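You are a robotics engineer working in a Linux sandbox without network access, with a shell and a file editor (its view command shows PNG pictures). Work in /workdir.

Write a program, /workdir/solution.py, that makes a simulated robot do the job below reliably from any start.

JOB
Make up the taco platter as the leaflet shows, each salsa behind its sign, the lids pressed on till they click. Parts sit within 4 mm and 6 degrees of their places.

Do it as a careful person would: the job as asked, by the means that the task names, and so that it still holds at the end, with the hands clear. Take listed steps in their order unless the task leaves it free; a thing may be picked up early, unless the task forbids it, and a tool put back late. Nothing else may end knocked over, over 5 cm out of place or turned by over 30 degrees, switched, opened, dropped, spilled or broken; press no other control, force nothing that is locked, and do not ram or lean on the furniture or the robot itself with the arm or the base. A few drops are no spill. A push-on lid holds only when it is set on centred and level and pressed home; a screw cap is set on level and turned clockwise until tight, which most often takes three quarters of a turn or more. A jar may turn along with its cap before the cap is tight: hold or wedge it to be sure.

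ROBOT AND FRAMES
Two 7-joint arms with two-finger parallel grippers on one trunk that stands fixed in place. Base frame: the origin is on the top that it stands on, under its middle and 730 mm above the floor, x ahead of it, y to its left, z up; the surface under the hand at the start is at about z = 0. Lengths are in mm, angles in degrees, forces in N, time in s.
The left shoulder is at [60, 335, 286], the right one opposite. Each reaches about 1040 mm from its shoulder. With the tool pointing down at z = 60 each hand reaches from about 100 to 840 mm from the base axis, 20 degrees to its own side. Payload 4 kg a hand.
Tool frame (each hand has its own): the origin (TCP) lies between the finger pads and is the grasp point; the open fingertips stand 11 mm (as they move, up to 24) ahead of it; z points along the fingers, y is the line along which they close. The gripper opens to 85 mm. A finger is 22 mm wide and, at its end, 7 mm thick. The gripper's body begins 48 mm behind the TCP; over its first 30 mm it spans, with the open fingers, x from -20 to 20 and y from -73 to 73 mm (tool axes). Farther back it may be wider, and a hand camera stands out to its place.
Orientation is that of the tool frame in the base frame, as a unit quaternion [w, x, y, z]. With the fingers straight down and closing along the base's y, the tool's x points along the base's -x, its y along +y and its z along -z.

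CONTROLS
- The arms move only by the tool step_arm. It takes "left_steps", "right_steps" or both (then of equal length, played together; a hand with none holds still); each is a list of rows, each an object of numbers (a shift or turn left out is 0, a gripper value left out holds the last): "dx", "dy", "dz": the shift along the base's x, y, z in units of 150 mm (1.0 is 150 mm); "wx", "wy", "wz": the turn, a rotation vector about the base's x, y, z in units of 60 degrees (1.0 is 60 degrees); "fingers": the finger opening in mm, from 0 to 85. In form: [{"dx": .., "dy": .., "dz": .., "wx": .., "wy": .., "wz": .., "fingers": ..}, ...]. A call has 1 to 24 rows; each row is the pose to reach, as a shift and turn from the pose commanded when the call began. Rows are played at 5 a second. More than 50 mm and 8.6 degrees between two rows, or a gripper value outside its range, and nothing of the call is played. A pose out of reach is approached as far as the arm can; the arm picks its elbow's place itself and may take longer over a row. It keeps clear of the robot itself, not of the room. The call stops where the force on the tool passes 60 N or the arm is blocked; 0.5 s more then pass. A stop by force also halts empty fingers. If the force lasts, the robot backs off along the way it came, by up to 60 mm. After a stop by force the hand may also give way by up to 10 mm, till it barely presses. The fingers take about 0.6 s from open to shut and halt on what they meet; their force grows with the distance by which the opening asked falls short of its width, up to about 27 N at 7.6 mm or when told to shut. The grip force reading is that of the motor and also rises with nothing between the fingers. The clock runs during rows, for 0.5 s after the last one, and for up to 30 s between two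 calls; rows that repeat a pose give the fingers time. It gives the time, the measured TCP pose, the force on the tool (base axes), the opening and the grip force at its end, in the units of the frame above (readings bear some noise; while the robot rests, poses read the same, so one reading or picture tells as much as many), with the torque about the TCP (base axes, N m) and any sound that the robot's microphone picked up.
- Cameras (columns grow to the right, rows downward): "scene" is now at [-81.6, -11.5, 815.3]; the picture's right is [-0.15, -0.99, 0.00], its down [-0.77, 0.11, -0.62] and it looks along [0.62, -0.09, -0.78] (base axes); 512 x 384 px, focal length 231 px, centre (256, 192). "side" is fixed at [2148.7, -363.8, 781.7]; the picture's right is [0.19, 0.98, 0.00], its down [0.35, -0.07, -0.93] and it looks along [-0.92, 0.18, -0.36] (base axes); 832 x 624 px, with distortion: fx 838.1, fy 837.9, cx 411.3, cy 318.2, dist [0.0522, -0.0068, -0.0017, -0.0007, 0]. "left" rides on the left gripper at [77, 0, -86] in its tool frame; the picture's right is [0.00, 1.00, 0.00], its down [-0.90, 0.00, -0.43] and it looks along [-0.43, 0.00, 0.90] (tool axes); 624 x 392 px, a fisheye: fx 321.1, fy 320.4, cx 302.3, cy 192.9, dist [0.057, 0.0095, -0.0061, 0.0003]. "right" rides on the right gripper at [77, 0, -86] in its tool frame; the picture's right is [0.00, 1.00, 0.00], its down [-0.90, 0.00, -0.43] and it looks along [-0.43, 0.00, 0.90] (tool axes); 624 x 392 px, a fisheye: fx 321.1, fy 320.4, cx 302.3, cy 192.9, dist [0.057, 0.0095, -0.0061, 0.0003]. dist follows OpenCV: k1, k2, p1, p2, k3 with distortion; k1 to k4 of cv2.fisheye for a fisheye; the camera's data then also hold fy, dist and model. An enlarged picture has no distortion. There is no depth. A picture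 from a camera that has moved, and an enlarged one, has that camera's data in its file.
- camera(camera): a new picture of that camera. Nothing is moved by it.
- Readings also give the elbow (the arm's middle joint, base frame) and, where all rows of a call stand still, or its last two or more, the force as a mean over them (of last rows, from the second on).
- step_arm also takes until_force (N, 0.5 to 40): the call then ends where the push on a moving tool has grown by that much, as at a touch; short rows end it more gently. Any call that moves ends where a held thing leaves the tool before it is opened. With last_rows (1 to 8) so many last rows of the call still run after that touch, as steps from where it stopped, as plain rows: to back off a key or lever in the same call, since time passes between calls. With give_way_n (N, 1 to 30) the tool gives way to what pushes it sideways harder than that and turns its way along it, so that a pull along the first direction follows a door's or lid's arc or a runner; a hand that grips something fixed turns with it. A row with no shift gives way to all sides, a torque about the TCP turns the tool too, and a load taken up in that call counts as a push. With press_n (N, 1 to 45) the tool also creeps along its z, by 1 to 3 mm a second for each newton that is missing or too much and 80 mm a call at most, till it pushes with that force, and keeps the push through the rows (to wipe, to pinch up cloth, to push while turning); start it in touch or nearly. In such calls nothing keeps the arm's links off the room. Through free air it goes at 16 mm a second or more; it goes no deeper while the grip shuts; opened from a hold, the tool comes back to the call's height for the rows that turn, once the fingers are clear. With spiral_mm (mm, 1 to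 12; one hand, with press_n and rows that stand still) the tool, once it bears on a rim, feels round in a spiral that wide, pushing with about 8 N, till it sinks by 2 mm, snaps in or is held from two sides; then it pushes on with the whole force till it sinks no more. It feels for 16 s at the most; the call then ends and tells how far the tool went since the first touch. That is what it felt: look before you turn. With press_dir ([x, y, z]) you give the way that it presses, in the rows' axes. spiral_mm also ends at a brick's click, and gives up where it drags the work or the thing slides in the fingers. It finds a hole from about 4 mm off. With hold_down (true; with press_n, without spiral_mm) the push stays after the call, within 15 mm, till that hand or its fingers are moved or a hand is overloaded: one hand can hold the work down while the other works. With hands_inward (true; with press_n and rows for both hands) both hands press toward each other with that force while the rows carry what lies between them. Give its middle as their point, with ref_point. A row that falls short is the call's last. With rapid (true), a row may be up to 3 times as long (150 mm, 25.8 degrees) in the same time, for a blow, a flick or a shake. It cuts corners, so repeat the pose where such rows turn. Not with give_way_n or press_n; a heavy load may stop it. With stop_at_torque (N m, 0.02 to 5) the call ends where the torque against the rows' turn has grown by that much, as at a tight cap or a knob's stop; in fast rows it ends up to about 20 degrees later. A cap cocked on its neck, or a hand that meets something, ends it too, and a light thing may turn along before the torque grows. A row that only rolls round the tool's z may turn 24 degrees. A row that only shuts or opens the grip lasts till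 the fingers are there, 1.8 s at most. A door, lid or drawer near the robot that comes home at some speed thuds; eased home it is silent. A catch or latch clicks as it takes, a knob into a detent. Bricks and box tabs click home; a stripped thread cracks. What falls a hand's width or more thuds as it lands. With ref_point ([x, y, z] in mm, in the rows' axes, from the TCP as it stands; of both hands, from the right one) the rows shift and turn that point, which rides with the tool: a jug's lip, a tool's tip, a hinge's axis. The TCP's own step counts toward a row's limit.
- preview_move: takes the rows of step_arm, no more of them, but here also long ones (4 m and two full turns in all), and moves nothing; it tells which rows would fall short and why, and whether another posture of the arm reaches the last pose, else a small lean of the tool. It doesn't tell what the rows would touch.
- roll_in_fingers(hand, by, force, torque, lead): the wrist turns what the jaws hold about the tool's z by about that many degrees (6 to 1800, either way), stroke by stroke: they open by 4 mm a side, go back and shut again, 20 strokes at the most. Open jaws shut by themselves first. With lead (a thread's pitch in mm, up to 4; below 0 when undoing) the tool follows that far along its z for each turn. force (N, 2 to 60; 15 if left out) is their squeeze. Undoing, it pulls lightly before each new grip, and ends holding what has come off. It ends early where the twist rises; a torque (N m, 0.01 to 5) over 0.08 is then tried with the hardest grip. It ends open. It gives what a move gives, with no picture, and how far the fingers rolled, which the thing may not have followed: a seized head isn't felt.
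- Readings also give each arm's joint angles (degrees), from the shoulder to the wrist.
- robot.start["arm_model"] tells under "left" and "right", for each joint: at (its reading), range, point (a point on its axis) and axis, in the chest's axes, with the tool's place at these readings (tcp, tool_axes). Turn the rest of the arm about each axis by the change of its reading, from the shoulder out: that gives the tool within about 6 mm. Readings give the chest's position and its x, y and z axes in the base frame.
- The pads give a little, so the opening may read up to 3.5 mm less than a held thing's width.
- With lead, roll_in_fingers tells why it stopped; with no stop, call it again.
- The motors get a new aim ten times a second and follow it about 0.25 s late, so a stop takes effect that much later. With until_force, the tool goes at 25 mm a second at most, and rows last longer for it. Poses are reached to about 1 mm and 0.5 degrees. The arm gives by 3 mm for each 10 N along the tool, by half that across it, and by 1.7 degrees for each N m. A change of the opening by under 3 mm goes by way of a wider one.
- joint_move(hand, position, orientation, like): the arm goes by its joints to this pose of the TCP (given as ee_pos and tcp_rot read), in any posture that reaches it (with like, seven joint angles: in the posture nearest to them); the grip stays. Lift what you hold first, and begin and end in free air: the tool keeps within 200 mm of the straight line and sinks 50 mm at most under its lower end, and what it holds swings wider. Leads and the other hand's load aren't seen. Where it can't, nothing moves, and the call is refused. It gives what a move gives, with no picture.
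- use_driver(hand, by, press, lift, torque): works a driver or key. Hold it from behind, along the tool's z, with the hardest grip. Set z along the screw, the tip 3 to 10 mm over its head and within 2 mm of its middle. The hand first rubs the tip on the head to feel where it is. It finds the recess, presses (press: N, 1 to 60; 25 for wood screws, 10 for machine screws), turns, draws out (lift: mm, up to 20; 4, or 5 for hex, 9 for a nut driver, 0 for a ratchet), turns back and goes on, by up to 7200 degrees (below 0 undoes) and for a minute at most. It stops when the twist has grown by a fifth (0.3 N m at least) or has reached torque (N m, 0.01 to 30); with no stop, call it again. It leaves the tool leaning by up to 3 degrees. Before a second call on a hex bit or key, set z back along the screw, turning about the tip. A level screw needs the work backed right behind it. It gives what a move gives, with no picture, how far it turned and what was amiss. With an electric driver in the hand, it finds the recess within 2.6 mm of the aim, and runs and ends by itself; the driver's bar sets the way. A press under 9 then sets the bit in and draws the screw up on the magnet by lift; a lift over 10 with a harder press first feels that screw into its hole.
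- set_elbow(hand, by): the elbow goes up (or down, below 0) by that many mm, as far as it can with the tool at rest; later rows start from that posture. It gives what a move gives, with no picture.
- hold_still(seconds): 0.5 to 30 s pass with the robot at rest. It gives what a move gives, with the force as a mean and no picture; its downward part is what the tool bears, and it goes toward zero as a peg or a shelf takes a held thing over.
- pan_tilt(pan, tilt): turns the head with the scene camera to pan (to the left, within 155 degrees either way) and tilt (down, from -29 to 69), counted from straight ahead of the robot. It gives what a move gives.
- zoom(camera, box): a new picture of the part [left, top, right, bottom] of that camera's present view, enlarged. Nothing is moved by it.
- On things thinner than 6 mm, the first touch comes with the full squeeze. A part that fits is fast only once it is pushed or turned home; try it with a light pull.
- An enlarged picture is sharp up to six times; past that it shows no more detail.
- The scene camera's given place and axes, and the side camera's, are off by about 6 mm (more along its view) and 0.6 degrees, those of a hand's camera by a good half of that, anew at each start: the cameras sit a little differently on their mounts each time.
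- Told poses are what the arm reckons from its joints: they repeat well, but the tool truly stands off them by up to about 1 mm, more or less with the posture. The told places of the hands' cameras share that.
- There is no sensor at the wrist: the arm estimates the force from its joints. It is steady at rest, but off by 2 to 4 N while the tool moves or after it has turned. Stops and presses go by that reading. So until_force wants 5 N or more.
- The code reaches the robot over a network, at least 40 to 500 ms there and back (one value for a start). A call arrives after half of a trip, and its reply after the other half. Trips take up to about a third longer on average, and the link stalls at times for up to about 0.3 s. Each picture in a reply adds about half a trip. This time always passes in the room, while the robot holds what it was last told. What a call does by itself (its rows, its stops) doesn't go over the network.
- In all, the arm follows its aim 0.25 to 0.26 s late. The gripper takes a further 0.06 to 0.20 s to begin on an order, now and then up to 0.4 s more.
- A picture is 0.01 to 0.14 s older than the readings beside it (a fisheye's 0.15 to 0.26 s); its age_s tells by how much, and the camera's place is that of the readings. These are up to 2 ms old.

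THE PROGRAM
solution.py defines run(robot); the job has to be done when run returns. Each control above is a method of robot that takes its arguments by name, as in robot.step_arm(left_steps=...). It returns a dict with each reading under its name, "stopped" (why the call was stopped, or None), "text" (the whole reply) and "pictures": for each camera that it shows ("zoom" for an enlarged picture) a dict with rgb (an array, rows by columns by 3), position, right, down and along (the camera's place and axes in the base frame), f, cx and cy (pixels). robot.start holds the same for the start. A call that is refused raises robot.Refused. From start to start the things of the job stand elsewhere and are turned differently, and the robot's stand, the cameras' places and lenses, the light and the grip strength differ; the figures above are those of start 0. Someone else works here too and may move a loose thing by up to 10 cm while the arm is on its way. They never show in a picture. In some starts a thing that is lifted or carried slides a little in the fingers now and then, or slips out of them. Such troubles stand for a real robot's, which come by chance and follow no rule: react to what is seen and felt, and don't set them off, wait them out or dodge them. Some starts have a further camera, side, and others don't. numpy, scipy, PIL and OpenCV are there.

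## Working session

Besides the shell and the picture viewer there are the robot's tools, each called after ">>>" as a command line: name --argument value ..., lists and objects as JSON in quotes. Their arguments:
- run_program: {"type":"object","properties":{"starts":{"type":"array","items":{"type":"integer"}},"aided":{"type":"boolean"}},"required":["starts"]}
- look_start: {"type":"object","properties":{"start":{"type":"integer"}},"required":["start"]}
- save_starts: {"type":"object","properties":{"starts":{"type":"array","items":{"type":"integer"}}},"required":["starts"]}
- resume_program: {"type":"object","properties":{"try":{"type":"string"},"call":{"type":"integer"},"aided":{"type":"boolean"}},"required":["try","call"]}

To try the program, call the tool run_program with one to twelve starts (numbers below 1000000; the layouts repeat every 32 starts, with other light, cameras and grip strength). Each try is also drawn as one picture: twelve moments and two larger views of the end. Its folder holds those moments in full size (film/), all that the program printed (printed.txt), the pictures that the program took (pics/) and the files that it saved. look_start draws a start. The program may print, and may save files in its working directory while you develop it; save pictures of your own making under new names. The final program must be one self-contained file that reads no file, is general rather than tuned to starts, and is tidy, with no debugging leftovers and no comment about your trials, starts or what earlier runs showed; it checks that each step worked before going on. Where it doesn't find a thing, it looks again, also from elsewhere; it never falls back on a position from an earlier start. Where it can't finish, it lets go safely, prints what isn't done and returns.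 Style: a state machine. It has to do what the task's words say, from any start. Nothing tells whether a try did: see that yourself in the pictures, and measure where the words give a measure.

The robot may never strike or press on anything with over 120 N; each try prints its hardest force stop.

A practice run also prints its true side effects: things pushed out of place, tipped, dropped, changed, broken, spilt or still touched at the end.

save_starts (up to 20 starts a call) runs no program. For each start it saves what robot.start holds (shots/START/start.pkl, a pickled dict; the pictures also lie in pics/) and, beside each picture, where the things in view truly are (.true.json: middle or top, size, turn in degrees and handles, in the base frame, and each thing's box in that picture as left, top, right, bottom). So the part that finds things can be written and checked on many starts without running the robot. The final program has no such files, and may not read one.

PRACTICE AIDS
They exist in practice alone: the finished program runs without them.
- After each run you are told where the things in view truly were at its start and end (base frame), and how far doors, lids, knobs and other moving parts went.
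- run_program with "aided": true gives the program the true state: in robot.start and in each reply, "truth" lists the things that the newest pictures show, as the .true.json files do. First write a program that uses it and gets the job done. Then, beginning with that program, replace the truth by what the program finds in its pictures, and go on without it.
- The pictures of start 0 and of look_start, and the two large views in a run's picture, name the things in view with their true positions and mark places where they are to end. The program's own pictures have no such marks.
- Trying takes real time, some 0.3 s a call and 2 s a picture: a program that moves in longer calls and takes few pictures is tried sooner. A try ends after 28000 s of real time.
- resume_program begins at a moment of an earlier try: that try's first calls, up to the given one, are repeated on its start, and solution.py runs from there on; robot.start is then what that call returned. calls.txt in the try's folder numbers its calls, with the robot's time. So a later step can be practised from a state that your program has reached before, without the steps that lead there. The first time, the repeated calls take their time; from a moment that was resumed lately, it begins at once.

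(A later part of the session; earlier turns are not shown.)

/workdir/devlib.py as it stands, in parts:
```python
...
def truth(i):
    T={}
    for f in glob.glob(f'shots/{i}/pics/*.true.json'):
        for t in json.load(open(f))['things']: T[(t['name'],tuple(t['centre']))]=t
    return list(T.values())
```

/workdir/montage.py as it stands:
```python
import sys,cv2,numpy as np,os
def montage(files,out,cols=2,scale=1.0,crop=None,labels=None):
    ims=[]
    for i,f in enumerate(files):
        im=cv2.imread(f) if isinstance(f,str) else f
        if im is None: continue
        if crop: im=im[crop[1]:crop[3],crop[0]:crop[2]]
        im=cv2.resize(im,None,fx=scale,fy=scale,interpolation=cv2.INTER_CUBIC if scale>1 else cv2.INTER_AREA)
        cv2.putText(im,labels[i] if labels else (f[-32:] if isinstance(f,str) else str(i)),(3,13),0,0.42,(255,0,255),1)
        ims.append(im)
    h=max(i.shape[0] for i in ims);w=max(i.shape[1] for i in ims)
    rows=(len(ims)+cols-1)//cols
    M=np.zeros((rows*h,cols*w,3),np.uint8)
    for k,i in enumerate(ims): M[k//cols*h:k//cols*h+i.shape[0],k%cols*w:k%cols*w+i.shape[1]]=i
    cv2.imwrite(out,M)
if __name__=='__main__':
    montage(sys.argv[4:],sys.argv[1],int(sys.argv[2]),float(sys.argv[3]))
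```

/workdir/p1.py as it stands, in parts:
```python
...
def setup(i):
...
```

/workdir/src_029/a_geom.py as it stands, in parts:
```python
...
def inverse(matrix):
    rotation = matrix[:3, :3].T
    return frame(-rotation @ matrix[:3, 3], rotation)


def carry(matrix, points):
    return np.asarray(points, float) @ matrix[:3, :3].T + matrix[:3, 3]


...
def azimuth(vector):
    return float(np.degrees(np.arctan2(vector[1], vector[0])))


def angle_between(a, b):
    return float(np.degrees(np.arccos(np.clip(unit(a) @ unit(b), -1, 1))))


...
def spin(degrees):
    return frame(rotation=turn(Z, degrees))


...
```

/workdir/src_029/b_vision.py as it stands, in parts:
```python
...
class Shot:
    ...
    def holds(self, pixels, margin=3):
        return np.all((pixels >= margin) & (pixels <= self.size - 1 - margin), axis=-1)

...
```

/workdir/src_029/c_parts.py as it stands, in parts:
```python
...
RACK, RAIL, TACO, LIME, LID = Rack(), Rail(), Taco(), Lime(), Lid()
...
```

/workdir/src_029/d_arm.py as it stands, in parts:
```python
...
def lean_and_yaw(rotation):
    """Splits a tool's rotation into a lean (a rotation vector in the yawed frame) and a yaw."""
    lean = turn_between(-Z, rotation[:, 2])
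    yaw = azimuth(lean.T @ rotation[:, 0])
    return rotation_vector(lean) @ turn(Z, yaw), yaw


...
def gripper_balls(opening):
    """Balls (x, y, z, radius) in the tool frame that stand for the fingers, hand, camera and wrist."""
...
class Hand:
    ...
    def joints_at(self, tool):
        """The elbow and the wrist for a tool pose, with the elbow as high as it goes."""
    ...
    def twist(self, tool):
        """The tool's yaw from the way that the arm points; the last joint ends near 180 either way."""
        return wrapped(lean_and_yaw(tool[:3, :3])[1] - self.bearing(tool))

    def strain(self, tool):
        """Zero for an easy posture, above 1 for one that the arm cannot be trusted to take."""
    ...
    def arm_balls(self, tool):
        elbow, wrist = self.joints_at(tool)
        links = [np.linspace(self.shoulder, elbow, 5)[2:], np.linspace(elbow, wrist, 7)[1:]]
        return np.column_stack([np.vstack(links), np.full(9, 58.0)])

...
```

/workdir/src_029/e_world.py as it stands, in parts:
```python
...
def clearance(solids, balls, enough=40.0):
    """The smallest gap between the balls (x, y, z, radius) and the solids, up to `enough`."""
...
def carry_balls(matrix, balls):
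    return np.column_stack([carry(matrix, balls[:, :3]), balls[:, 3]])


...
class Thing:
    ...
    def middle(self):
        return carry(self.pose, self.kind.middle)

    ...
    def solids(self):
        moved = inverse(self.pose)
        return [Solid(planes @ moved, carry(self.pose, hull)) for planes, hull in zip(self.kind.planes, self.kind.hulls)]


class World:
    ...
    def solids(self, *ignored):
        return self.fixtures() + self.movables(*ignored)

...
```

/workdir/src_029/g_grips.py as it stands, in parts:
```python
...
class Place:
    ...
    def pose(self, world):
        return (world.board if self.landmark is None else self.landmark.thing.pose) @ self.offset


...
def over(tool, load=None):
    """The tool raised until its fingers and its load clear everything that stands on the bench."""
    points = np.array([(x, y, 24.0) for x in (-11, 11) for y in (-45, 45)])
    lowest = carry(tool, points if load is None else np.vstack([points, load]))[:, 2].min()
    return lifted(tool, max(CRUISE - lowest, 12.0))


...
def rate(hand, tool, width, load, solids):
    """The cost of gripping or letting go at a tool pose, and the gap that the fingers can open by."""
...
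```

```bash
cd /workdir && cat p1.py p2.py t_job.py harness.py build.py; cat devworld.py
```

```text
from geofit import *
from devlib import truth
import time
exec(open('devworld.py').read())
class R: pass
def setup(i):
    r=R(); r.start=pickle.load(open(f'shots/{i}/start.pkl','rb')); job=Job(r); T=truth(i)
    b=[t for t in T if 'board' in t['name']][0]
    w=World(frame(b['centre'],turn(Z,wrapped(b['yaw']-90,180)))); w.things=things_from_truth(T)
    w.leaflet=frame(w.on_bench(-260,0,3),turn(Y,-30))
    w.things+=[Thing(LID,frame(w.on_bench(x,y,12))) for x in (-188,-100) for y in (235,322)]
    job.scout.world=w; job.places=platter(SALSAS)
    def clutter(side):
        P=[w.on_bench(x,y)[:2] for x in np.arange(-240,131,5) for y in (-460,460)]+[w.on_bench(x,y)[:2] for x in (-240,130) for y in np.arange(-460,461,5)]
        P+=[w.on_bench(x,y)[:2] for x in np.arange(-110,111,5) for y in (-170,170)]+[w.on_bench(x,y)[:2] for x in (-110,110) for y in np.arange(-170,171,5)]
        P+=[w.on_bench(x,y+d)[:2] for x in np.arange(10,71,5) for y in (-240,-320,-400) for d in (-16,16)]+[w.on_bench(x,y)[:2] for x in (-165,-90,-15,60) for y in np.arange(385,446,5)]
        for t in w.things: P+=list(carry(t.pose,t.kind.outline.point)[:,:2])
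        P=np.array(P); P=P[(P[:,1]-w.board[1,3])*side>-10]
        return np.column_stack([P,np.full(len(P),30),np.zeros(len(P))])
    job.scout.clutter=clutter
    return job,w
if __name__=='__main__':
  for i in map(int,sys.argv[1:]):
    job,w=setup(i); t0=time.time(); line=[]
    for n in range(30):
        try: st=job.choose()
        except Setback as e: st=None
        if st is State.INSPECT: break
        p=job.place
        if st is not State.APPROACH:
            line.append(p.kind.name+(':absent' if st else ':NONE')); p.thing=Thing(p.kind,p.pose(w)); p.thing.place=p; w.things.append(p.thing); continue
        po=job.porter; g=po.grip; t=po.thing
        if g.cost>8 or po.place is not p or isinstance(po,Giver):
            x=''
            if isinstance(po,Giver):
                c,tool=po.handover.catch(g.hold); o=c.hand; ot=tool@inverse(g.hold)@po.kind.own@spin(c.take_spin)@c.hold
                x='H(%.0f l%.0f tw%.0f/%.0f)'%(c.cost,-lean_and_yaw(c.hold[:3,:3])[0][1],g.hand.twist(tool),o.twist(ot))
            line.append(p.kind.name[:3]+':%s%.0f/%.0f'%(g.hand.side[0].upper(),-lean_and_yaw(g.hold[:3,:3])[0][1],g.cost)+x+('' if po.place is p else '>%s'%(po.place.offset[:2,3].round())))
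        t.pose=po.place.pose(w)
        if po.place is p: t.place=p; p.thing=t
    print(i,w.board[:2,3],' '.join(line),round(time.time()-t0),flush=True)
from p1 import *
job,w=setup(23)
for t in w.things:
    if t.kind in (TACO,RACK,LIME): print(t.kind.name,t.middle.round(),round(t.tilt),round(azimuth(t.pose[:3,0])))
print(w.board[:3,3])
t=min([t for t in w.things if t.kind is TACO],key=lambda t:t.middle[1]); h=job.hands[1]
S=w.solids(t)
for base,hold in holds(TACO,TACO.grip_at):
    for d in (0,180):
        tool=t.pose@spin(d)@hold; b=carry_balls(tool,gripper_balls(51))
        c=[(round(clearance([s],b),1),k) for k,s in enumerate(S)]
        print(round(-lean_and_yaw(hold[:3,:3])[0][1]),d,'strain %.2f'%h.strain(tool),min(c),round(clearance(S,h.arm_balls(tool)),1),end=' | ')
    print()
def dbg(*a):
    with open('dbg.txt','a') as f: print(*a,file=f)
def vs_truth(thing):
    T=_DEV.get('truth') or []
    if not T or thing.kind is LID: return ''
    t=min(T,key=lambda t:np.linalg.norm(np.array(t['centre'])-thing.middle))
    return '| %s d=%s tilt %.1f/%s'%(t['name'],(thing.middle-t['centre']).round(1),thing.tilt,t['tilt'])
def _wrap():
    global measure
    m,sl,sp,ph,cg=measure,Porter.see_load,Porter.see_place,Porter.press_home,Porter.take
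    def measure(thing,shots,world):
        b=thing.pose.copy()
        pickle.dump((_kk(thing.kind),b,thing.seat,[s.id for s in shots],world.board,[(_kk(t.kind),t.pose) for t in world.things if t is not thing]),open('in%04d_m%d.pkl'%(shots[-1].id,world.things.index(thing) if thing in world.things else 99),'wb'))
        try: return m(thing,shots,world)
        finally:
            s=world.masked(shots[-1],thing); mark(s,thing.kind.outline,thing.pose)
            dbg('  measure',s.id,thing.kind.title,six(inverse(b)@thing.pose).round(1),'merit %.2f'%judge(thing.kind,[s],thing.pose),vs_truth(thing))
    def see_load(self,shot):
        b=self.held.copy()
        pickle.dump((_kk(self.kind),b),open('in%04d_l.pkl'%shot.id,'wb'))
        try: sl(self,shot)
        finally:
            o=self.kind.gripped(self.hand.opening); p=shot.tool@self.held; mark(shot,o,p)
            dbg('  load',shot.id,six(inverse(b)@self.held).round(1),'sup %.2f'%edge_support(o,[shot],p)[0],vs_truth(self.thing))
    def see_place(self,shots):
        place=self.place; r=sp(self,shots); l=place.landmark.thing if place.landmark else None; o=l.kind.outline if l else BOARD
        s=self.world.masked(shots[-1],l,self.thing); mark(s,o,r@inverse(place.offset),(0,255,0))
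        dbg('  place',six(inverse(place.pose(self.world))@r).round(1),np.round(edge_support(o,[s],r@inverse(place.offset)),2)); return r
    def press_home(self,goal):
        a=step_between(goal,self.hand.tool)[:3].round(1); f=self.hand.force; r=ph(self,goal); dbg('  seated',a,f,step_between(goal,self.hand.tool)[:3].round(1),self.hand.rig.sounds,r); return r
    def take(self):
        g=self.grip; dbg('  grip',g.hand.side,'lean',-lean_and_yaw(g.hold[:3,:3])[0][1].round(),'cost %.1f'%g.cost,g.take_spin,g.put_spin,g.take_gap,g.put_gap,self.place.name)
        try: cg(self)
        finally: dbg('  width',self.hand.opening,self.hand.reading('finger_force'))
    co=Porter.close_on
    def close_on(self):
        if self.origin is None: g=self.grip; dbg('  catch',g.hand.side,'lean',-lean_and_yaw(g.hold[:3,:3])[0][1].round(),'cost %.1f'%g.cost,g.take_spin,g.put_spin,self.place.name)
        try: co(self)
        finally:
            if self.origin is None: dbg('  width',self.hand.opening,self.hand.force)
    Porter.close_on=close_on
    Porter.see_load,Porter.see_place,Porter.press_home,Porter.take=see_load,see_place,press_home,take
    for st in State:
        if st is State.DONE: continue
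        def w(self,f=getattr(Job,st.name.lower()),st=st):
            if st in (State.CHOOSE,State.HAND_OVER,State.PUT,State.RELEASE,State.INSPECT):
                pickle.dump((_DEV['n'],_freeze(self,set())),open('ck_%s.pkl'%_key(self.rig.readings),'wb'))
            t0=time.process_time(); n=_DEV['n']; t=self.rig.readings['t']
            if st is not State.CHOOSE: dbg(st.name,'@',n,'t',round(t))
            try: return f(self)
            except BAD_DATA: dbg(__import__('traceback').format_exc()); print('BAD DATA'); raise
            except Setback as e: dbg('  SETBACK',e); print(self.place and self.place.name,'@',_DEV['n'],end=': '); raise
            finally:
                _DEV['cpu']=_DEV.get('cpu',0)+time.process_time()-t0
                if st is State.CHOOSE: dbg('CHOOSE @',n,'t',round(t),self.place and self.place.name,'cpu %.1f'%(time.process_time()-t0))
                if st in(State.SURVEY,State.SEARCH) and self.world:
                    dbg('  board',self.world.board[:3,3].round(1),self.scout.order,[h.mount[:3,3].round(1) for h in self.hands],self.hands[1].offset)
                    for th in self.world.things:
                        if st is State.SURVEY or th.kind is self.place.kind: dbg('   ',th.kind.title,th.middle.round(),round(th.tilt),vs_truth(th))
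        setattr(Job,st.name.lower(),w)
_wrap()
def run(robot):
    w0=time.time(); job=restore(robot)
    if job:
        job.rig.readings.update(robot.start)
        for h in job.hands: h.aim=h.tool
        job.world.other_hand=[]; job.scout.misses=0
        job.failed_grips=collections.defaultdict(list,job.failed_grips)
    else: job=Job(robot)
    STOP=globals().get('STOP_AFTER')
    if STOP:
        ch=Job.choose
        Job.choose=lambda self: State.DONE if any(p.name==STOP and p.thing for p in self.places) else ch(self)
    try: job.run()
    finally: print('t',round(job.rig.readings['t']),'calls',_DEV['n'],'cpu',round(_DEV.get('cpu',0)),'real',round(time.time()-w0),'MB',__import__('resource').getrusage(0).ru_maxrss//1024)
# ---- dev harness (never in the final program)
import pickle, time, glob, os, io, sys
np.set_printoptions(suppress=True,precision=2,linewidth=220)
_kk=lambda k:(k.name+'F'*isinstance(k,Fallen),k.colour)
_KINDS={_kk(k):k for k in [k for k,_ in KIT]+list(FALLEN.values())}
_DEV={'n':0,'k':0}
def _reduce(self): return (_mk,(type(self).__name__,),self.__dict__)
def _key(r): return '%.1f_%.1f_%.1f'%(r['t'],r['left_ee_pos'][0],r['right_ee_pos'][1])
def _freeze(o,seen):
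    if isinstance(o,Kind): return ('K',*_kk(o))
    if o is _DEV['robot']: return ('R',)
    if isinstance(o,Shot): o._blurred={}
    if type(o).__name__ in globals() and type(o) is globals()[type(o).__name__] and hasattr(o,'__dict__') and not isinstance(o,(type,Exception)):
        if hasattr(type(o),'__members__'): return ('E',type(o).__name__,o.name)
        if id(o) in seen: return ('ref',id(o))
        seen.add(id(o)); return ('O',type(o).__name__,id(o),{k:_freeze(v,seen) for k,v in o.__dict__.items() if k not in('pictures',)})
    if isinstance(o,dict): return ('D',type(o).__name__,[(_freeze(k,seen),_freeze(v,seen)) for k,v in o.items() if k not in ('pictures','truth')])
    if isinstance(o,(list,tuple,set)): return ('L',type(o).__name__,[_freeze(v,seen) for v in o])
    if callable(o) or isinstance(o,Exception): return ('V',None)
    return ('V',o)
def _thaw(f,made):
    if f[0]=='K': return _KINDS[f[1],f[2]]
    if f[0]=='R': return _DEV['robot']
    if f[0]=='E': return globals()[f[1]][f[2]]
    if f[0]=='ref': return made[f[1]]
    if f[0]=='O':
        o=made[f[2]]=object.__new__(globals()[f[1]]); o.__dict__.update({k:_thaw(v,made) for k,v in f[3].items()}); return o
    if f[0]=='D':
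        import collections
        return (collections.Counter if f[1]=='Counter' else dict)({_thaw(k,made):_thaw(v,made) for k,v in f[2]})
    if f[0]=='L': return {'list':list,'tuple':tuple,'set':set}[f[1]](_thaw(v,made) for v in f[2])
    return f[1]
def checkpoint(obj,rig,label=''):
    pickle.dump((_DEV['n'],_freeze(obj,set())),open('ck_%s.pkl'%_key(rig.readings),'wb')); print('== ck call',_DEV['n'],'t',round(rig.readings['t']),label,flush=True)
def restore(robot):
    _DEV['robot']=robot
    if robot.start['t']<0.5: return None
    me=np.array([float(v) for v in _key(robot.start).split('_')])
    c=sorted((round(float(np.abs(np.array([float(v) for v in f.split('ck_')[1][:-4].split('_')])-me).sum()),1),-os.path.getmtime(f),f) for f in glob.glob('/workdir/runs/*/ck_*.pkl'))
    fs=[c[0][2]]; print('restored',c[0][0],fs[0],me)
    _DEV['n'],f=pickle.load(open(fs[-1],'rb')); return _thaw(f,{})
_call=Rig.call
def _logged(self,control,**a):
    try: r=_call(self,control,**a)
    except Exception as e: dbg('  refused',control,e); raise
    _DEV['n']+=1
    if r.get('truth'): _DEV['truth']=r['truth']
    if control not in('zoom','camera'):
        side=a.get('hand') or ('left' if 'left_steps' in a else 'right')
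        extra=[l for l in r['text'].splitlines() if any(w in l.lower() for w in('sound','click','thud','crack','heard'))]
        with open('log.txt','a') as f: print(_DEV['n'],round(r.get('t',0),1),control,side[0],len(a.get(side+'_steps',())),{k:v for k,v in a.items() if 'steps' not in k and k not in('position','orientation','like','hand')},r.get(side+'_ee_pos'),'F',r.get(side+'_wrist_force'),'w',r.get(side+'_width'),r.get(side+'_finger_force'),'elb',np.round(r.get(side+'_elbow',0)),'j',np.round(r.get(side+'_joint angles',0)),r['stopped'],extra,file=f)
        if control=='joint_move': dbg('  unwound',_DEV['n'],np.round(r.get(side+'_joint angles',0)))
        if r['stopped'] and 'until_force' not in a or r.get('heard'): dbg('  call',_DEV['n'],r['stopped'],r.get('heard'))
    return r
Rig.call=_logged
_look=Hand.look
def _looked(self,points=None):
    s=_look(self,points); s.id=_DEV['n']
    pickle.dump(dict(side=self.side,tool=s.tool,told=s.told.copy(),opening=self.opening,mount=self.mount.copy(),gains=self.gains,joints=self.reading('joint angles'),elbow=self.reading('elbow'),truth=_DEV.get('truth')),open('pics/%03d.look'%s.id if os.path.isdir('pics') else 'look%03d.look'%s.id,'wb')); return s
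Hand.look=_looked
def mark(shot,outline,pose,color=(255,0,255)):
    imgs=_DEV.setdefault('imgs',{})
    if shot.id not in imgs:
        if len(imgs)>6: imgs.pop(min(imgs))
        imgs[shot.id]=np.clip(shot.rgb,0,255).astype(np.uint8)[:,:,::-1].copy()
    img=imgs[shot.id]; W=carry(pose,outline.point[outline.showing(carry(inverse(pose),shot.camera[:3,3]))])
    if len(W): W=W[unblocked(shot,W)]
    for u in shot.project(W): cv2.circle(img,tuple(int(v) for v in np.round(u*8)),9,color,-1,cv2.LINE_AA,3)
    cv2.imwrite('m%04d.jpg'%shot.id,img,[1,90])
def six(m): return np.r_[m[:3,3],rotation_vector(m[:3,:3])]
def vs_truth(thing):
    T=_DEV.get('truth') or []
    if not T or thing.kind is LID: return ''
    t=min(T,key=lambda t:np.linalg.norm(np.array(t['centre'])-thing.middle))
    return 'truth %s d=%s tilt %.1f/%s'%(t['name'],(thing.middle-t['centre']).round(1),thing.tilt,t['tilt'])
import sys,glob
mods=sys.argv[1:] or sorted(glob.glob('src/[a-z]_*.py'))
out=''.join(open(f).read() for f in sorted(glob.glob('src/[a-z]_*.py')))
for f in sys.argv[1:]: out+='\n\n'+open(f).read()
open('solution.py','w').write(out)
compile(out,'solution.py','exec'); print(len(out.splitlines()),'lines')
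# builds a World from truth (dev only)
def things_from_truth(T):
    out=[]
    for t in T:
        n=t['name']; w=n.split()
        k={'rack':RACK,'rail':RAIL,'taco':TACO,'half':LIME}.get(w[-1]) or (CUPS if w[-1]=='cup' else SIGNS if w[-1]=='sign' else {}).get(w[0])
        if k is None: continue
        yaw=t['yaw']+(-90 if k in (RACK,RAIL) or k.name=='sign' else 90 if k is TACO else 0)
        if k.name=='sign': yaw=wrapped(yaw,180)
        R=turn(Z,yaw)@turn(X,t['tilt'] if t['tilt']>60 else 0)
        out.append(Thing(k,frame(np.array(t['centre'])-R@k.middle,R)))
    return out
```

```bash
cd /workdir && grep -n "" runs/029_start46/dbg.txt | sed -n '60,150p' | cut -c1-220; ls runs/029_start46 | head -50
```

```text
60:  load 114 [ 0.2 -0.   0.5  0.   0.1  0. ] sup 0.87 | beef taco d=[ 1.  -0.3  0.7] tilt 0.1/0
61:  place [-0.2 -0.2  0.3 -0.  -0.   0. ] [  0.6 227. ]
62:  load 116 [0.  0.  0.3 0.  0.1 0. ] sup 0.88 | beef taco d=[0.4 0.3 0.6] tilt 0.2/0
63:  place [-0.1  0.1  0.5  0.   0.   0. ] [  0.6 191. ]
64:  seated [0.  0.5 0.1] [0.6 0.9 0.5] [0.  0.5 0.1]  True
65:RELEASE @ 120 t 228
66:  measure 123 taco [-0.6  0.7 -0.4  0.1 -0.2  0.1] merit 0.54 | beef taco d=[-0.4  0.4 -0.6] tilt 0.2/0
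67:CHOOSE @ 123 t 231 taco 2 cpu 0.0
68:APPROACH @ 123 t 231
69:  measure 125 taco [-0.2 -0.2 -0.2 -0.  -0.  -0. ] merit 0.60 | beef taco d=[ 0.   0.  -0.7] tilt 0.0/0
70:  measure 128 taco [ 0.3  0.1 -0.1 -0.   0.   0. ] merit 0.60 | beef taco d=[ 0.3  0.2 -0.8] tilt 0.0/0
71:TAKE @ 128 t 238
72:  grip right lean -0.0 cost 0.3 0.0 0.0 9.0 9.0 taco 2
73:  width 41.6 7.0
74:PUT @ 136 t 251
75:  load 138 [ 0.3 -0.1  1.4 -0.   1.5 -0. ] sup 0.87 | beef taco d=[1.6 0.1 1.2] tilt 1.3/0
76:  place [ 0.1 -0.   0.2  0.  -0.   0. ] [  0.56 231.  ]
77:  load 143 [ 0. -0.  0. -0.  0.  0.] sup 0.88 | beef taco d=[1.3 0.2 0.6] tilt 0.5/2
78:  place [ 0.1  0.1  0.2  0.1  0.  -0. ] [  0.6 204. ]
79:  seated [ 0.3 -0.1  0.5] [ 0.1 -0.8  0.5] [ 0.3 -0.1  0.5]  True
80:RELEASE @ 144 t 264
81:  measure 147 taco [-1.4 -0.1 -0.4  0.1 -0.2  0.1] merit 0.55 | beef taco d=[-0.2  0.1 -0.7] tilt 0.3/0
82:CHOOSE @ 147 t 266 taco 3 cpu 0.0
83:APPROACH @ 147 t 266
84:  measure 149 taco [ 0.  -0.4 -0.3 -0.  -0.   0. ] merit 0.55 | beef taco d=[ 0.1 -0.1 -0.8] tilt 0.0/0
85:  measure 152 taco [ 0.1  0.3  0.   0.  -0.   0. ] merit 0.59 | beef taco d=[ 0.2  0.1 -0.8] tilt 0.0/0
86:TAKE @ 152 t 273
87:  grip right lean 5.0 cost 0.6 0.0 0.0 9.0 9.0 taco 3
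88:  width 42.0 6.0
89:PUT @ 158 t 284
90:  load 160 [ 0.1  0.2  0.5 -0.1  0.1  0. ] sup 0.84 | beef taco d=[ 0.  -0.5  0.1] tilt 0.2/0
91:  place [-0.2  0.   0.   0.  -0.   0. ] [  0.47 160.  ]
92:  load 162 [0.  0.  0.3 0.  0.1 0. ] sup 0.88 | beef taco d=[ 0.8 -0.4  0.3] tilt 0.2/0
93:  place [ 0.2  0.2  0.6  0.  -0.   0.1] [  0.57 152.  ]
94:  load 165 [ 0.  -0.   0.2  0.   0.   0. ] sup 0.88 | beef taco d=[ 0.3 -0.5  0.7] tilt 0.2/0
95:  place [ 0.1 -0.  -0.   0.  -0.  -0. ] [  0.55 152.  ]
96:  seated [ 0.5 -0.   0.5] [-1.9  0.1 -0.3] [ 0.5 -0.   0.5]  True
97:RELEASE @ 167 t 297
98:  measure 170 taco [-0.2  0.4 -0.4  0.1 -0.2  0.1] merit 0.55 | beef taco d=[-0.2  0.  -0.7] tilt 0.3/0
99:CHOOSE @ 170 t 300 lime 1 cpu 0.4
100:APPROACH @ 170 t 300
101:  measure 172 lime [ 0.3  0.2  0.  -0.   0.   0. ] merit 0.54 | lime half d=[ 0.2 -0.1  0.1] tilt 0.0/0
102:  measure 175 lime [ 0.  0.  0. -0.  0.  0.] merit 0.54 | lime half d=[ 0.3 -0.1  0.1] tilt 0.0/0
103:TAKE @ 175 t 307
104:  grip right lean 5.0 cost 0.2 345 30 9.0 9.0 lime 1
105:  width 44.1 13.6
106:PUT @ 180 t 317
107:  load 182 [ 0.1  0.1  0.3  0.   0.1 -0. ] sup 0.96 | lime half d=[0.3 0.6 0.9] tilt 0.3/0
108:  place [ 0.   0.2  0.2  0.  -0.  -0.1] [  0.61 171.  ]
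109:  load 186 [ 0.1  0.   0.2  0.  -0.  -0. ] sup 0.95 | lime half d=[-0.1  0.3  0.7] tilt 0.3/1
110:  place [-0.2  0.1  0.4  0.1  0.  -0. ] [  0.67 150.  ]
111:  seated [ 0.5 -0.   0.3] [-0.1 -1.   1.9] [ 0.5 -0.   0.3]  True
112:RELEASE @ 188 t 330
113:  measure 191 lime [ 0.4  0.1 -0.1 -0.1 -0.  -0. ] merit 0.54 | lime half d=[0.6 0.3 0.3] tilt 0.0/0
114:CHOOSE @ 191 t 333 lime 2 cpu 0.3
115:APPROACH @ 191 t 333
116:  measure 194 lime [-1.  22.7 24.7 91.2  4.4  0. ] merit 0.43 | lime half d=[-0.5 -0.1  0.3] tilt 43.2/43
117:  SETBACK the lime cannot be gripped as planned
118:RECOVER @ 194 t 340
119:SEARCH @ 195 t 344
120:  measure 201 lime [  4.8  -4.4   1.6  -7.6 -12.9   0. ] merit 0.36 | lime half d=[ -0.9 -14.9  -0.2] tilt 44.2/43
121:  board [ 665.4 -124.9   28. ] ['red', 'green', 'orange', 'white'] [array([-0.9, -3.7, -3.6]), array([-1. , -0.6, -2.5])] [0.12 0.1  0.  ]
122:    lime [648.   3.  40.] 0 | lime half d=[ 0.8  0.2 -0.1] tilt 0.1/0
123:    lime [ 611. -614.   16.] 44 | lime half d=[ -0.9 -14.9  -0.2] tilt 44.2/43
124:CHOOSE @ 201 t 353 lime 2 cpu 0.3
125:APPROACH @ 201 t 353
126:  measure 203 lime [  4.1  21.6  21.6  85.  -14.5  -0. ] merit 0.41 | lime half d=[-0.2 -0.5  0.4] tilt 43.1/43
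127:  SETBACK the lime cannot be gripped as planned
128:RECOVER @ 203 t 359
129:SEARCH @ 204 t 362
130:  SETBACK the lime is not in sight
131:  board [ 665.4 -124.9   28. ] ['red', 'green', 'orange', 'white'] [array([-0.9, -3.7, -3.6]), array([-1. , -0.6, -2.5])] [0.12 0.1  0.  ]
132:    lime [648.   3.  40.] 0 | lime half d=[ 0.8  0.2 -0.1] tilt 0.1/0
133:RECOVER @ 223 t 398
134:CHOOSE @ 225 t 406 lime 2 cpu 0.0
135:SEARCH @ 225 t 406
136:  SETBACK the lime is not in sight
137:  board [ 665.4 -124.9   28. ] ['red', 'green', 'orange', 'white'] [array([-0.9, -3.7, -3.6]), array([-1. , -0.6, -2.5])] [0.12 0.1  0.  ]
138:    lime [648.   3.  40.] 0 | lime half d=[ 0.8  0.2 -0.1] tilt 0.1/0
139:RECOVER @ 239 t 428
140:CHOOSE @ 241 t 433 lime 2 cpu 0.0
141:SEARCH @ 241 t 433
142:  measure 258 lime [-1.2 22.5 24.5 91.1  4.7  0. ] merit 0.44 | lime half d=[-0.6 -0.6  0.2] tilt 43.1/43
143:  board [ 665.4 -124.9   28. ] ['red', 'green', 'orange', 'white'] [array([-0.9, -3.7, -3.6]), array([-1. , -0.6, -2.5])] [0.12 0.1  0.  ]
144:    lime [648.   3.  40.] 0 | lime half d=[ 0.8  0.2 -0.1] tilt 0.1/0
145:    lime [ 611. -600.   16.] 43 | lime half d=[-0.6 -0.6  0.2] tilt 43.1/43
146:  SETBACK no hand can bring the lime to its place
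147:CHOOSE @ 258 t 464 lime 2 cpu 10.4
148:RECOVER @ 263 t 478
149:SEARCH @ 265 t 486
150:  measure 272 lime [  4.8  20.2  24.4  85.6 -19.3   0. ] merit 0.42 | lime half d=[-0.5 -0.3 -0.1] tilt 43.1/43
calls.txt
ck_124.1_662.9_-372.1.pkl
ck_145.0_470.1_-578.6.pkl
ck_159.4_470.1_-200.2.pkl
ck_162.8_470.1_-200.4.pkl
ck_183.5_470.1_-124.5.pkl
ck_195.5_470.1_-124.4.pkl
ck_199.1_470.1_-124.7.pkl
ck_215.5_470.1_-365.1.pkl
ck_228.3_470.1_-99.8.pkl
ck_231.4_470.1_-100.2.pkl
ck_250.9_470.1_-444.5.pkl
ck_263.5_470.1_-166.9.pkl
ck_266.4_470.1_-167.0.pkl
ck_283.7_470.1_-525.1.pkl
ck_297.3_470.1_-233.4.pkl
ck_300.1_470.1_-233.0.pkl
ck_317.4_470.1_-520.4.pkl
ck_330.1_470.1_2.4.pkl
ck_333.4_470.1_2.9.pkl
ck_352.8_470.1_-595.5.pkl
ck_406.1_469.9_-372.0.pkl
ck_432.8_470.0_-372.3.pkl
ck_463.7_470.3_-602.5.pkl
ck_497.9_469.6_-602.8.pkl
ck_533.7_470.1_-603.0.pkl
ck_570.1_470.1_-603.0.pkl
ck_610.8_469.9_-602.7.pkl
ck_645.2_470.2_-602.8.pkl
dbg.txt
film
film.png
in0057_m0.pkl
in0060_m0.pkl
in0067_l.pkl
in0069_l.pkl
in0077_m0.pkl
in0079_m1.pkl
in0082_m1.pkl
in0092_l.pkl
in0096_l.pkl
in0101_m1.pkl
in0103_m4.pkl
in0106_m4.pkl
in0114_l.pkl
in0116_l.pkl
in0123_m4.pkl
in0125_m2.pkl
in0128_m2.pkl
in0138_l.pkl
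```

```bash
cd /workdir && cat sh.py; cat geofit.py | head -30; python sh.py runs/029_start46 2 0.8 194 203 && grep -h "lime" runs/029_start46/pics/../printed.txt | head
```

```text
from lk import *
from montage import montage
import os
R=sys.argv[1]; ims=[]; ids=[int(a) for a in sys.argv[4:]]
for i in ids:
    f=f'{R}/m{i:04d}.jpg'
    ims.append(cv2.imread(f) if os.path.exists(f) else np.clip(shot_of(R,i).rgb,0,255).astype(np.uint8)[:,:,::-1].copy())
montage(ims,'view/a.png',int(sys.argv[2]),float(sys.argv[3]),labels=[str(i) for i in ids])
import glob,sys,pickle
from devlib import loadpic
for f in sorted(glob.glob('/workdir/src/[a-z]_*.py')): exec(compile(open(f).read(),f,'exec'))
def draw(shot,outline,pose,scale=1,color=(255,0,255),img=None):
    img=shot.rgb.astype(np.uint8)[:,:,::-1].copy() if img is None else img
    idx=outline.showing(carry(inverse(pose),shot.camera[:3,3]))
    W=carry(pose,outline.point[idx])
    for pl in shot.blinds: W=W[~hidden_by(pl,shot.camera[:3,3],W)]
    for u in shot.project(W):
        if np.all(np.abs(u)<3000): cv2.circle(img,tuple(int(v) for v in np.round(u*8)),10,color,-1,cv2.LINE_AA,3)
    return img
def geofit(build,par,free,shots,reaches,verbose=True,cutmin=0.25):
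    """build(par)->(outline, posefn(shot), mountfn(shot)); free: name->sigma"""
    names=list(free); p0=dict(par); par=dict(par)
    for reach in reaches:
        o,posef,mountf=build(par); C=[]
        for s in shots:
            s.mount=mountf(s); C.append(find_edges(s,o,posef(s),reach))
        def res(b):
            o,posef,mountf=b; out=[]
            for s,(i,f,n,c) in zip(shots,C):
                out.append(np.sum((s.pixels(carry(inverse(s.told@mountf(s))@posef(s),o.point[i]))-f)*n,1))
            return np.concatenate(out)
        con=np.concatenate([c[3] for c in C]); w0=con**2/(con**2+8**2)
        r0=res(build(par)); J=[]
        for k in names:
            q=dict(par); q[k]+=0.02; J.append((res(build(q))-r0)/0.02)
        J=np.array(J).T; d=np.zeros(len(names)); S=np.array([free[k] for k in names]); off=np.array([par[k]-p0[k] for k in names])
        for it in range(8):
            r=r0+J@d; cut=max(cutmin,reach*0.35); w=w0/(1+(r/cut)**2)**2/0.5**2
lime 2 @ 194: Setback in APPROACH: the lime cannot be gripped as planned.
lime 2 @ 203: Setback in APPROACH: the lime cannot be gripped as planned.
lime 2 @ 223: Setback in SEARCH: the lime is not in sight.
lime 2 @ 239: Setback in SEARCH: the lime is not in sight.
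lime 2 @ 263: Setback in CHOOSE: no hand can bring the lime to its place.
lime 2 @ 277: Setback in CHOOSE: no hand can bring the lime to its place.
lime 2 @ 291: Setback in CHOOSE: no hand can bring the lime to its place.
lime 2 @ 305: Setback in CHOOSE: no hand can bring the lime to its place.
lime 2 @ 319: Setback in CHOOSE: no hand can bring the lime to its place.
lime 2 @ 333: Setback in CHOOSE: no hand can bring the lime to its place.
```

View /workdir/view/a.png

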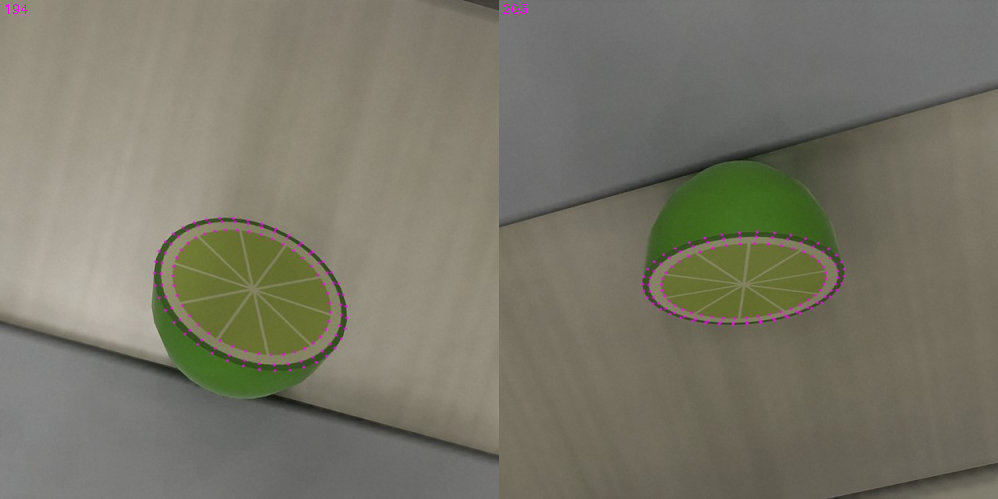

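```bash
cd /workdir && cat > p3.py <<'E'
from p1 import *
job,w=setup(23)
print(w.board[:3,3])
t=min([t for t in w.things if t.kind is TACO],key=lambda t:t.middle[1]); h=job.hands[1]
S=w.solids(t); print(t.middle,t.tilt,azimuth(t.pose[:3,0]))
for base,hold in holds(TACO,TACO.grip_at):
    for d in (0,180):
        tool=t.pose@spin(d)@hold; load=carry(inverse(hold),TACO.corners); high=over(tool,load)
        def parts(tool):
            e,wr=h.joints_at(tool); return 'span %.0f bend %.0f tw %.0f'%(np.linalg.norm(wr-h.shoulder),angle_between(wr-e,tool[:3,2]),h.twist(tool))
        print(round(-lean_and_yaw(hold[:3,:3])[0][1]),d,parts(tool),'|',parts(high),'strain %.2f %.2f'%(h.strain(tool),h.strain(high)),'clr %.0f %.0f %.0f'%(clearance(S,carry_balls(tool,gripper_balls(51))),clearance(S,h.arm_balls(tool)),clearance(S,h.arm_balls(high))),rate(h,tool,TACO.width,load,S))
E
python p3.py; grep -n "taco" runs/029_start55/dbg.txt | sed -n '1,8p;30,50p' | cut -c1-200
```

```text
[ 665. -125.   28.]
[ 710. -613.   34.] 0.00011459665254114654 -117.0
0 0 span 714 bend 81 tw -94 | span 729 bend 96 tw -94 strain 0.92 1.03 clr -23 25 25 (inf, 0.0)
0 180 span 714 bend 81 tw 86 | span 729 bend 96 tw 86 strain 0.92 1.03 clr 34 25 25 (inf, 0.0)
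-5 0 span 712 bend 80 tw -92 | span 728 bend 94 tw -92 strain 0.91 1.00 clr -31 0 0 (inf, 0.0)
-5 180 span 716 bend 82 tw 84 | span 732 bend 98 tw 84 strain 0.93 1.09 clr 34 27 28 (inf, 0.0)
5 0 span 716 bend 82 tw -96 | span 732 bend 98 tw -96 strain 0.93 1.09 clr -14 27 28 (inf, 0.0)
5 180 span 712 bend 80 tw 88 | span 728 bend 94 tw 88 strain 0.91 1.00 clr 12 0 0 (inf, 0.0)
-10 0 span 712 bend 80 tw -89 | span 727 bend 94 tw -89 strain 0.91 1.00 clr -39 -24 -24 (inf, 0.0)
-10 180 span 719 bend 84 tw 82 | span 734 bend 102 tw 82 strain 0.95 1.15 clr 34 23 18 (inf, 0.0)
10 0 span 719 bend 84 tw -98 | span 734 bend 102 tw -98 strain 0.95 1.15 clr -4 23 18 (inf, 0.0)
10 180 span 712 bend 80 tw 91 | span 727 bend 94 tw 91 strain 0.91 1.00 clr -12 -24 -24 (inf, 0.0)
-15 0 span 712 bend 81 tw -87 | span 727 bend 94 tw -87 strain 0.91 0.99 clr -47 -49 -49 (inf, 0.0)
-15 180 span 723 bend 87 tw 79 | span 738 bend 104 tw 79 strain 0.97 1.23 clr 34 17 11 (inf, 0.0)
15 0 span 723 bend 87 tw -101 | span 738 bend 104 tw -101 strain 0.97 1.23 clr 6 17 11 (inf, 0.0)
15 180 span 712 bend 81 tw 93 | span 727 bend 94 tw 93 strain 0.91 0.99 clr -37 -49 -49 (inf, 0.0)
-20 0 span 713 bend 82 tw -85 | span 727 bend 94 tw -85 strain 0.92 0.99 clr -61 -73 -73 (inf, 0.0)
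-20 180 span 727 bend 90 tw 77 | span 741 bend 105 tw 77 strain 1.00 1.31 clr 34 8 9 (inf, 0.0)
20 0 span 727 bend 90 tw -103 | span 741 bend 105 tw -103 strain 1.00 1.31 clr 17 8 9 (inf, 0.0)
20 180 span 713 bend 82 tw 95 | span 727 bend 94 tw 95 strain 0.92 0.99 clr -61 -73 -73 (inf, 0.0)
3:    rack [ 392. -466.   21.] 6 | steel taco rack d=[ 0.1 -0.1 -4.8] tilt 6.2/4
5:    taco [ 705. -445.   37.] 0 | beef taco d=[ 0.5 -0.4 -0.6] tilt 0.0/0
6:    taco [ 711. -613.   32.] 6 | beef taco d=[ 1.2  0.6 -1.6] tilt 6.1/8
7:    taco [ 705. -366.   38.] 0 | beef taco d=[ 0.4 -0.5 -0.5] tilt 0.0/0
24:  measure 60 rack [ 0.8 -0.2  3.8 -1.7  0.5  0.5] merit 0.39 | steel taco rack d=[ 0.4 -0.8 -1. ] tilt 4.5/4
25:  measure 64 rack [-0.1  0.1  0.1  0.1  0.1 -0.1] merit 0.38 | steel taco rack d=[ 0.4 -0.7 -0.8] tilt 4.5/4
34:    rack [ 392. -466.   25.] 5 | steel taco rack d=[-0.1  0.2 -1.3] tilt 4.8/4
37:  measure 77 rack [ 0.7  0.3  0.3 -0.   0.4  0. ] merit 0.37 | steel taco rack d=[ 0.6 -0.3 -1. ] tilt 4.6/4
116:  grip right lean 10.0 cost 1.8 0.0 0.0 9.0 9.0 taco 2
119:  load 188 [ 0.1  0.1  0.5 -0.   0.1  0. ] sup 0.80 | beef taco d=[0.6 0.  0.1] tilt 0.2/0
121:  load 190 [ 0.   0.   0.2  0.   0.1 -0. ] sup 0.82 | beef taco d=[-0.1 -0.2 -0.1] tilt 0.2/0
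125:  measure 195 taco [-0.4 -0.1 -0.4 -0.  -0.2 -0.2] merit 0.54 | beef taco d=[ 0.4  0.1 -0.6] tilt 0.2/0
126:  SETBACK no hand can bring the taco to its place
127:CHOOSE @ 195 t 370 taco 3 cpu 1.7
130:  measure 210 taco [ 0.1 -0.1  0.1 -0.1 -0.  -0. ] merit 0.31 | beef taco d=[ 0.5 -0.3 -1.4] tilt 8.7/8
132:    taco [ 617. -100.   56.] 0 | beef taco d=[ 0.  -0.2 -0.7] tilt 0.2/0
133:    taco [ 616. -167.   56.] 0 | beef taco d=[ 0.1  0.1 -0.7] tilt 0.2/0
134:    taco [ 711. -614.   33.] 9 | beef taco d=[ 0.5 -0.3 -1.4] tilt 8.7/8
135:  SETBACK no hand can bring the taco to its place
136:CHOOSE @ 210 t 398 taco 3 cpu 1.7
139:  measure 225 taco [-0.2  0.2 -0.2 -0.1 -0.2 -0.1] merit 0.31 | beef taco d=[ 0.3 -0.3 -1.5] tilt 8.8/8
141:    taco [ 617. -100.   56.] 0 | beef taco d=[ 0.  -0.2 -0.7] tilt 0.2/0
142:    taco [ 616. -167.   56.] 0 | beef taco d=[ 0.1  0.1 -0.7] tilt 0.2/0
143:    taco [ 710. -614.   32.] 9 | beef taco d=[ 0.3 -0.3 -1.5] tilt 8.8/8
144:  SETBACK no hand can bring the taco to its place
145:CHOOSE @ 225 t 428 taco 3 cpu 2.1
148:  measure 239 taco [-0.   0.1  0.1 -0.1 -0.3 -0.2] merit 0.31 | beef taco d=[ 0.3 -0.1 -1.4] tilt 8.7/8
150:    taco [ 617. -100.   56.] 0 | beef taco d=[ 0.  -0.2 -0.7] tilt 0.2/0
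151:    taco [ 616. -167.   56.] 0 | beef taco d=[ 0.1  0.1 -0.7] tilt 0.2/0
```

```bash
cd /workdir; python - <<'E'
from devlib import truth
import numpy as np
for i in range(32):
    T=truth(i); b=[t for t in T if 'board' in t['name']][0]
    print(i,np.round(b['centre'][:2]),[(t['name'],np.round(np.array(t['centre'])-[*b['centre'][:2],0]).astype(int).tolist(),t['tilt']) for t in T if t['tilt']>4 or t['centre'][1]-b['centre'][1]<-455 ])
E
```

```text
0 [629. -89.] [('lime half', [-31, -477, 15], 21)]
1 [665. -25.] [('steel taco rack', [-255, -380, 27], 6), ('beef taco', [32, -481, 26], 0)]
2 [565. -25.] [('steel taco rack', [-248, -369, 27], 10)]
3 [715. -75.] [('steel taco rack', [-268, -333, 26], 5)]
4 [627. -66.] [('steel taco rack', [-246, -336, 27], 5), ('lime half', [-84, -479, 14], 14)]
5 [573. -16.] [('lime half', [-68, -490, 12], 0), ('lime half', [16, -480, 12], 0)]
6 [615. -75.] []
7 [615. -75.] [('steel taco rack', [-255, -354, 25], 12), ('beef taco', [50, -484, 34], 9), ('lime half', [-74, -456, 24], 0)]
8 [565. -25.] [('lime half', [33, -492, 12], 0)]
9 [615. -25.] [('steel taco rack', [-271, -351, 25], 5)]
10 [565. -75.] [('lime half', [-78, -478, 14], 14)]
11 [565. -25.] [('lime half', [-39, -476, 15], 25)]
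12 [615.  25.] [('steel taco rack', [-258, -278, 27], 5), ('beef taco', [29, -505, 16], 78), ('orange salsa cup', [-283, 457, 24], 83)]
13 [665. -25.] [('steel taco rack', [-275, -368, 25], 5), ('beef taco', [22, -514, 16], 78), ('white salsa cup', [111, 484, 26], 18)]
14 [ 665. -125.] [('lime half', [-53, -474, 16], 44)]
15 [615. -75.] [('beef taco', [25, -497, 26], 0), ('lime half', [-104, -476, 15], 25)]
16 [565. -25.] [('steel taco rack', [-261, -340, 26], 5), ('beef taco', [54, -496, 16], 78), ('lime half', [-257, -251, 15], 18)]
17 [624. -44.] [('beef taco', [43, -488, 33], 9)]
18 [615. -25.] [('steel taco rack', [-248, -356, 27], 12), ('lime half', [-11, -499, 12], 0), ('orange salsa cup', [-216, 509, 24], 83)]
19 [615. -75.] [('lime half', [6, -476, 16], 27)]
20 [626.  74.] [('lime half', [-33, -480, 12], 0), ('white salsa cup', [109, 482, 27], 19)]
21 [617. -77.] [('steel taco rack', [-247, -368, 27], 10), ('lime half', [-4, -475, 16], 35)]
22 [615.  25.] [('lime half', [78, -486, 12], 0), ('lime half', [-93, -480, 12], 0)]
23 [ 665. -125.] [('beef taco', [45, -488, 34], 8), ('lime half', [-88, -474, 16], 43), ('green salsa cup', [125, 477, 27], 23)]
24 [665.  25.] [('beef taco', [43, -489, 34], 8), ('lime half', [-69, -483, 12], 0)]
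25 [565. -25.] [('steel taco rack', [-252, -355, 27], 7), ('beef taco', [23, -499, 26], 0)]
26 [665. -25.] [('steel taco rack', [-265, -334, 26], 5), ('beef taco', [-1, -505, 22], 85)]
27 [565. -25.] [('lime half', [27, -480, 12], 0)]
28 [715. -75.] [('lime half', [-65, -495, 12], 0)]
29 [565. -25.] [('beef taco', [66, -521, 16], 78), ('lime half', [-64, -480, 12], 0), ('white salsa cup', [130, 481, 27], 18)]
30 [ 665. -125.] [('beef taco', [23, -478, 35], 10), ('orange salsa cup', [-284, 452, 24], 83)]
31 [679. -41.] [('beef taco', [35, -497, 33], 8), ('lime half', [-82, -480, 12], 0)]
```

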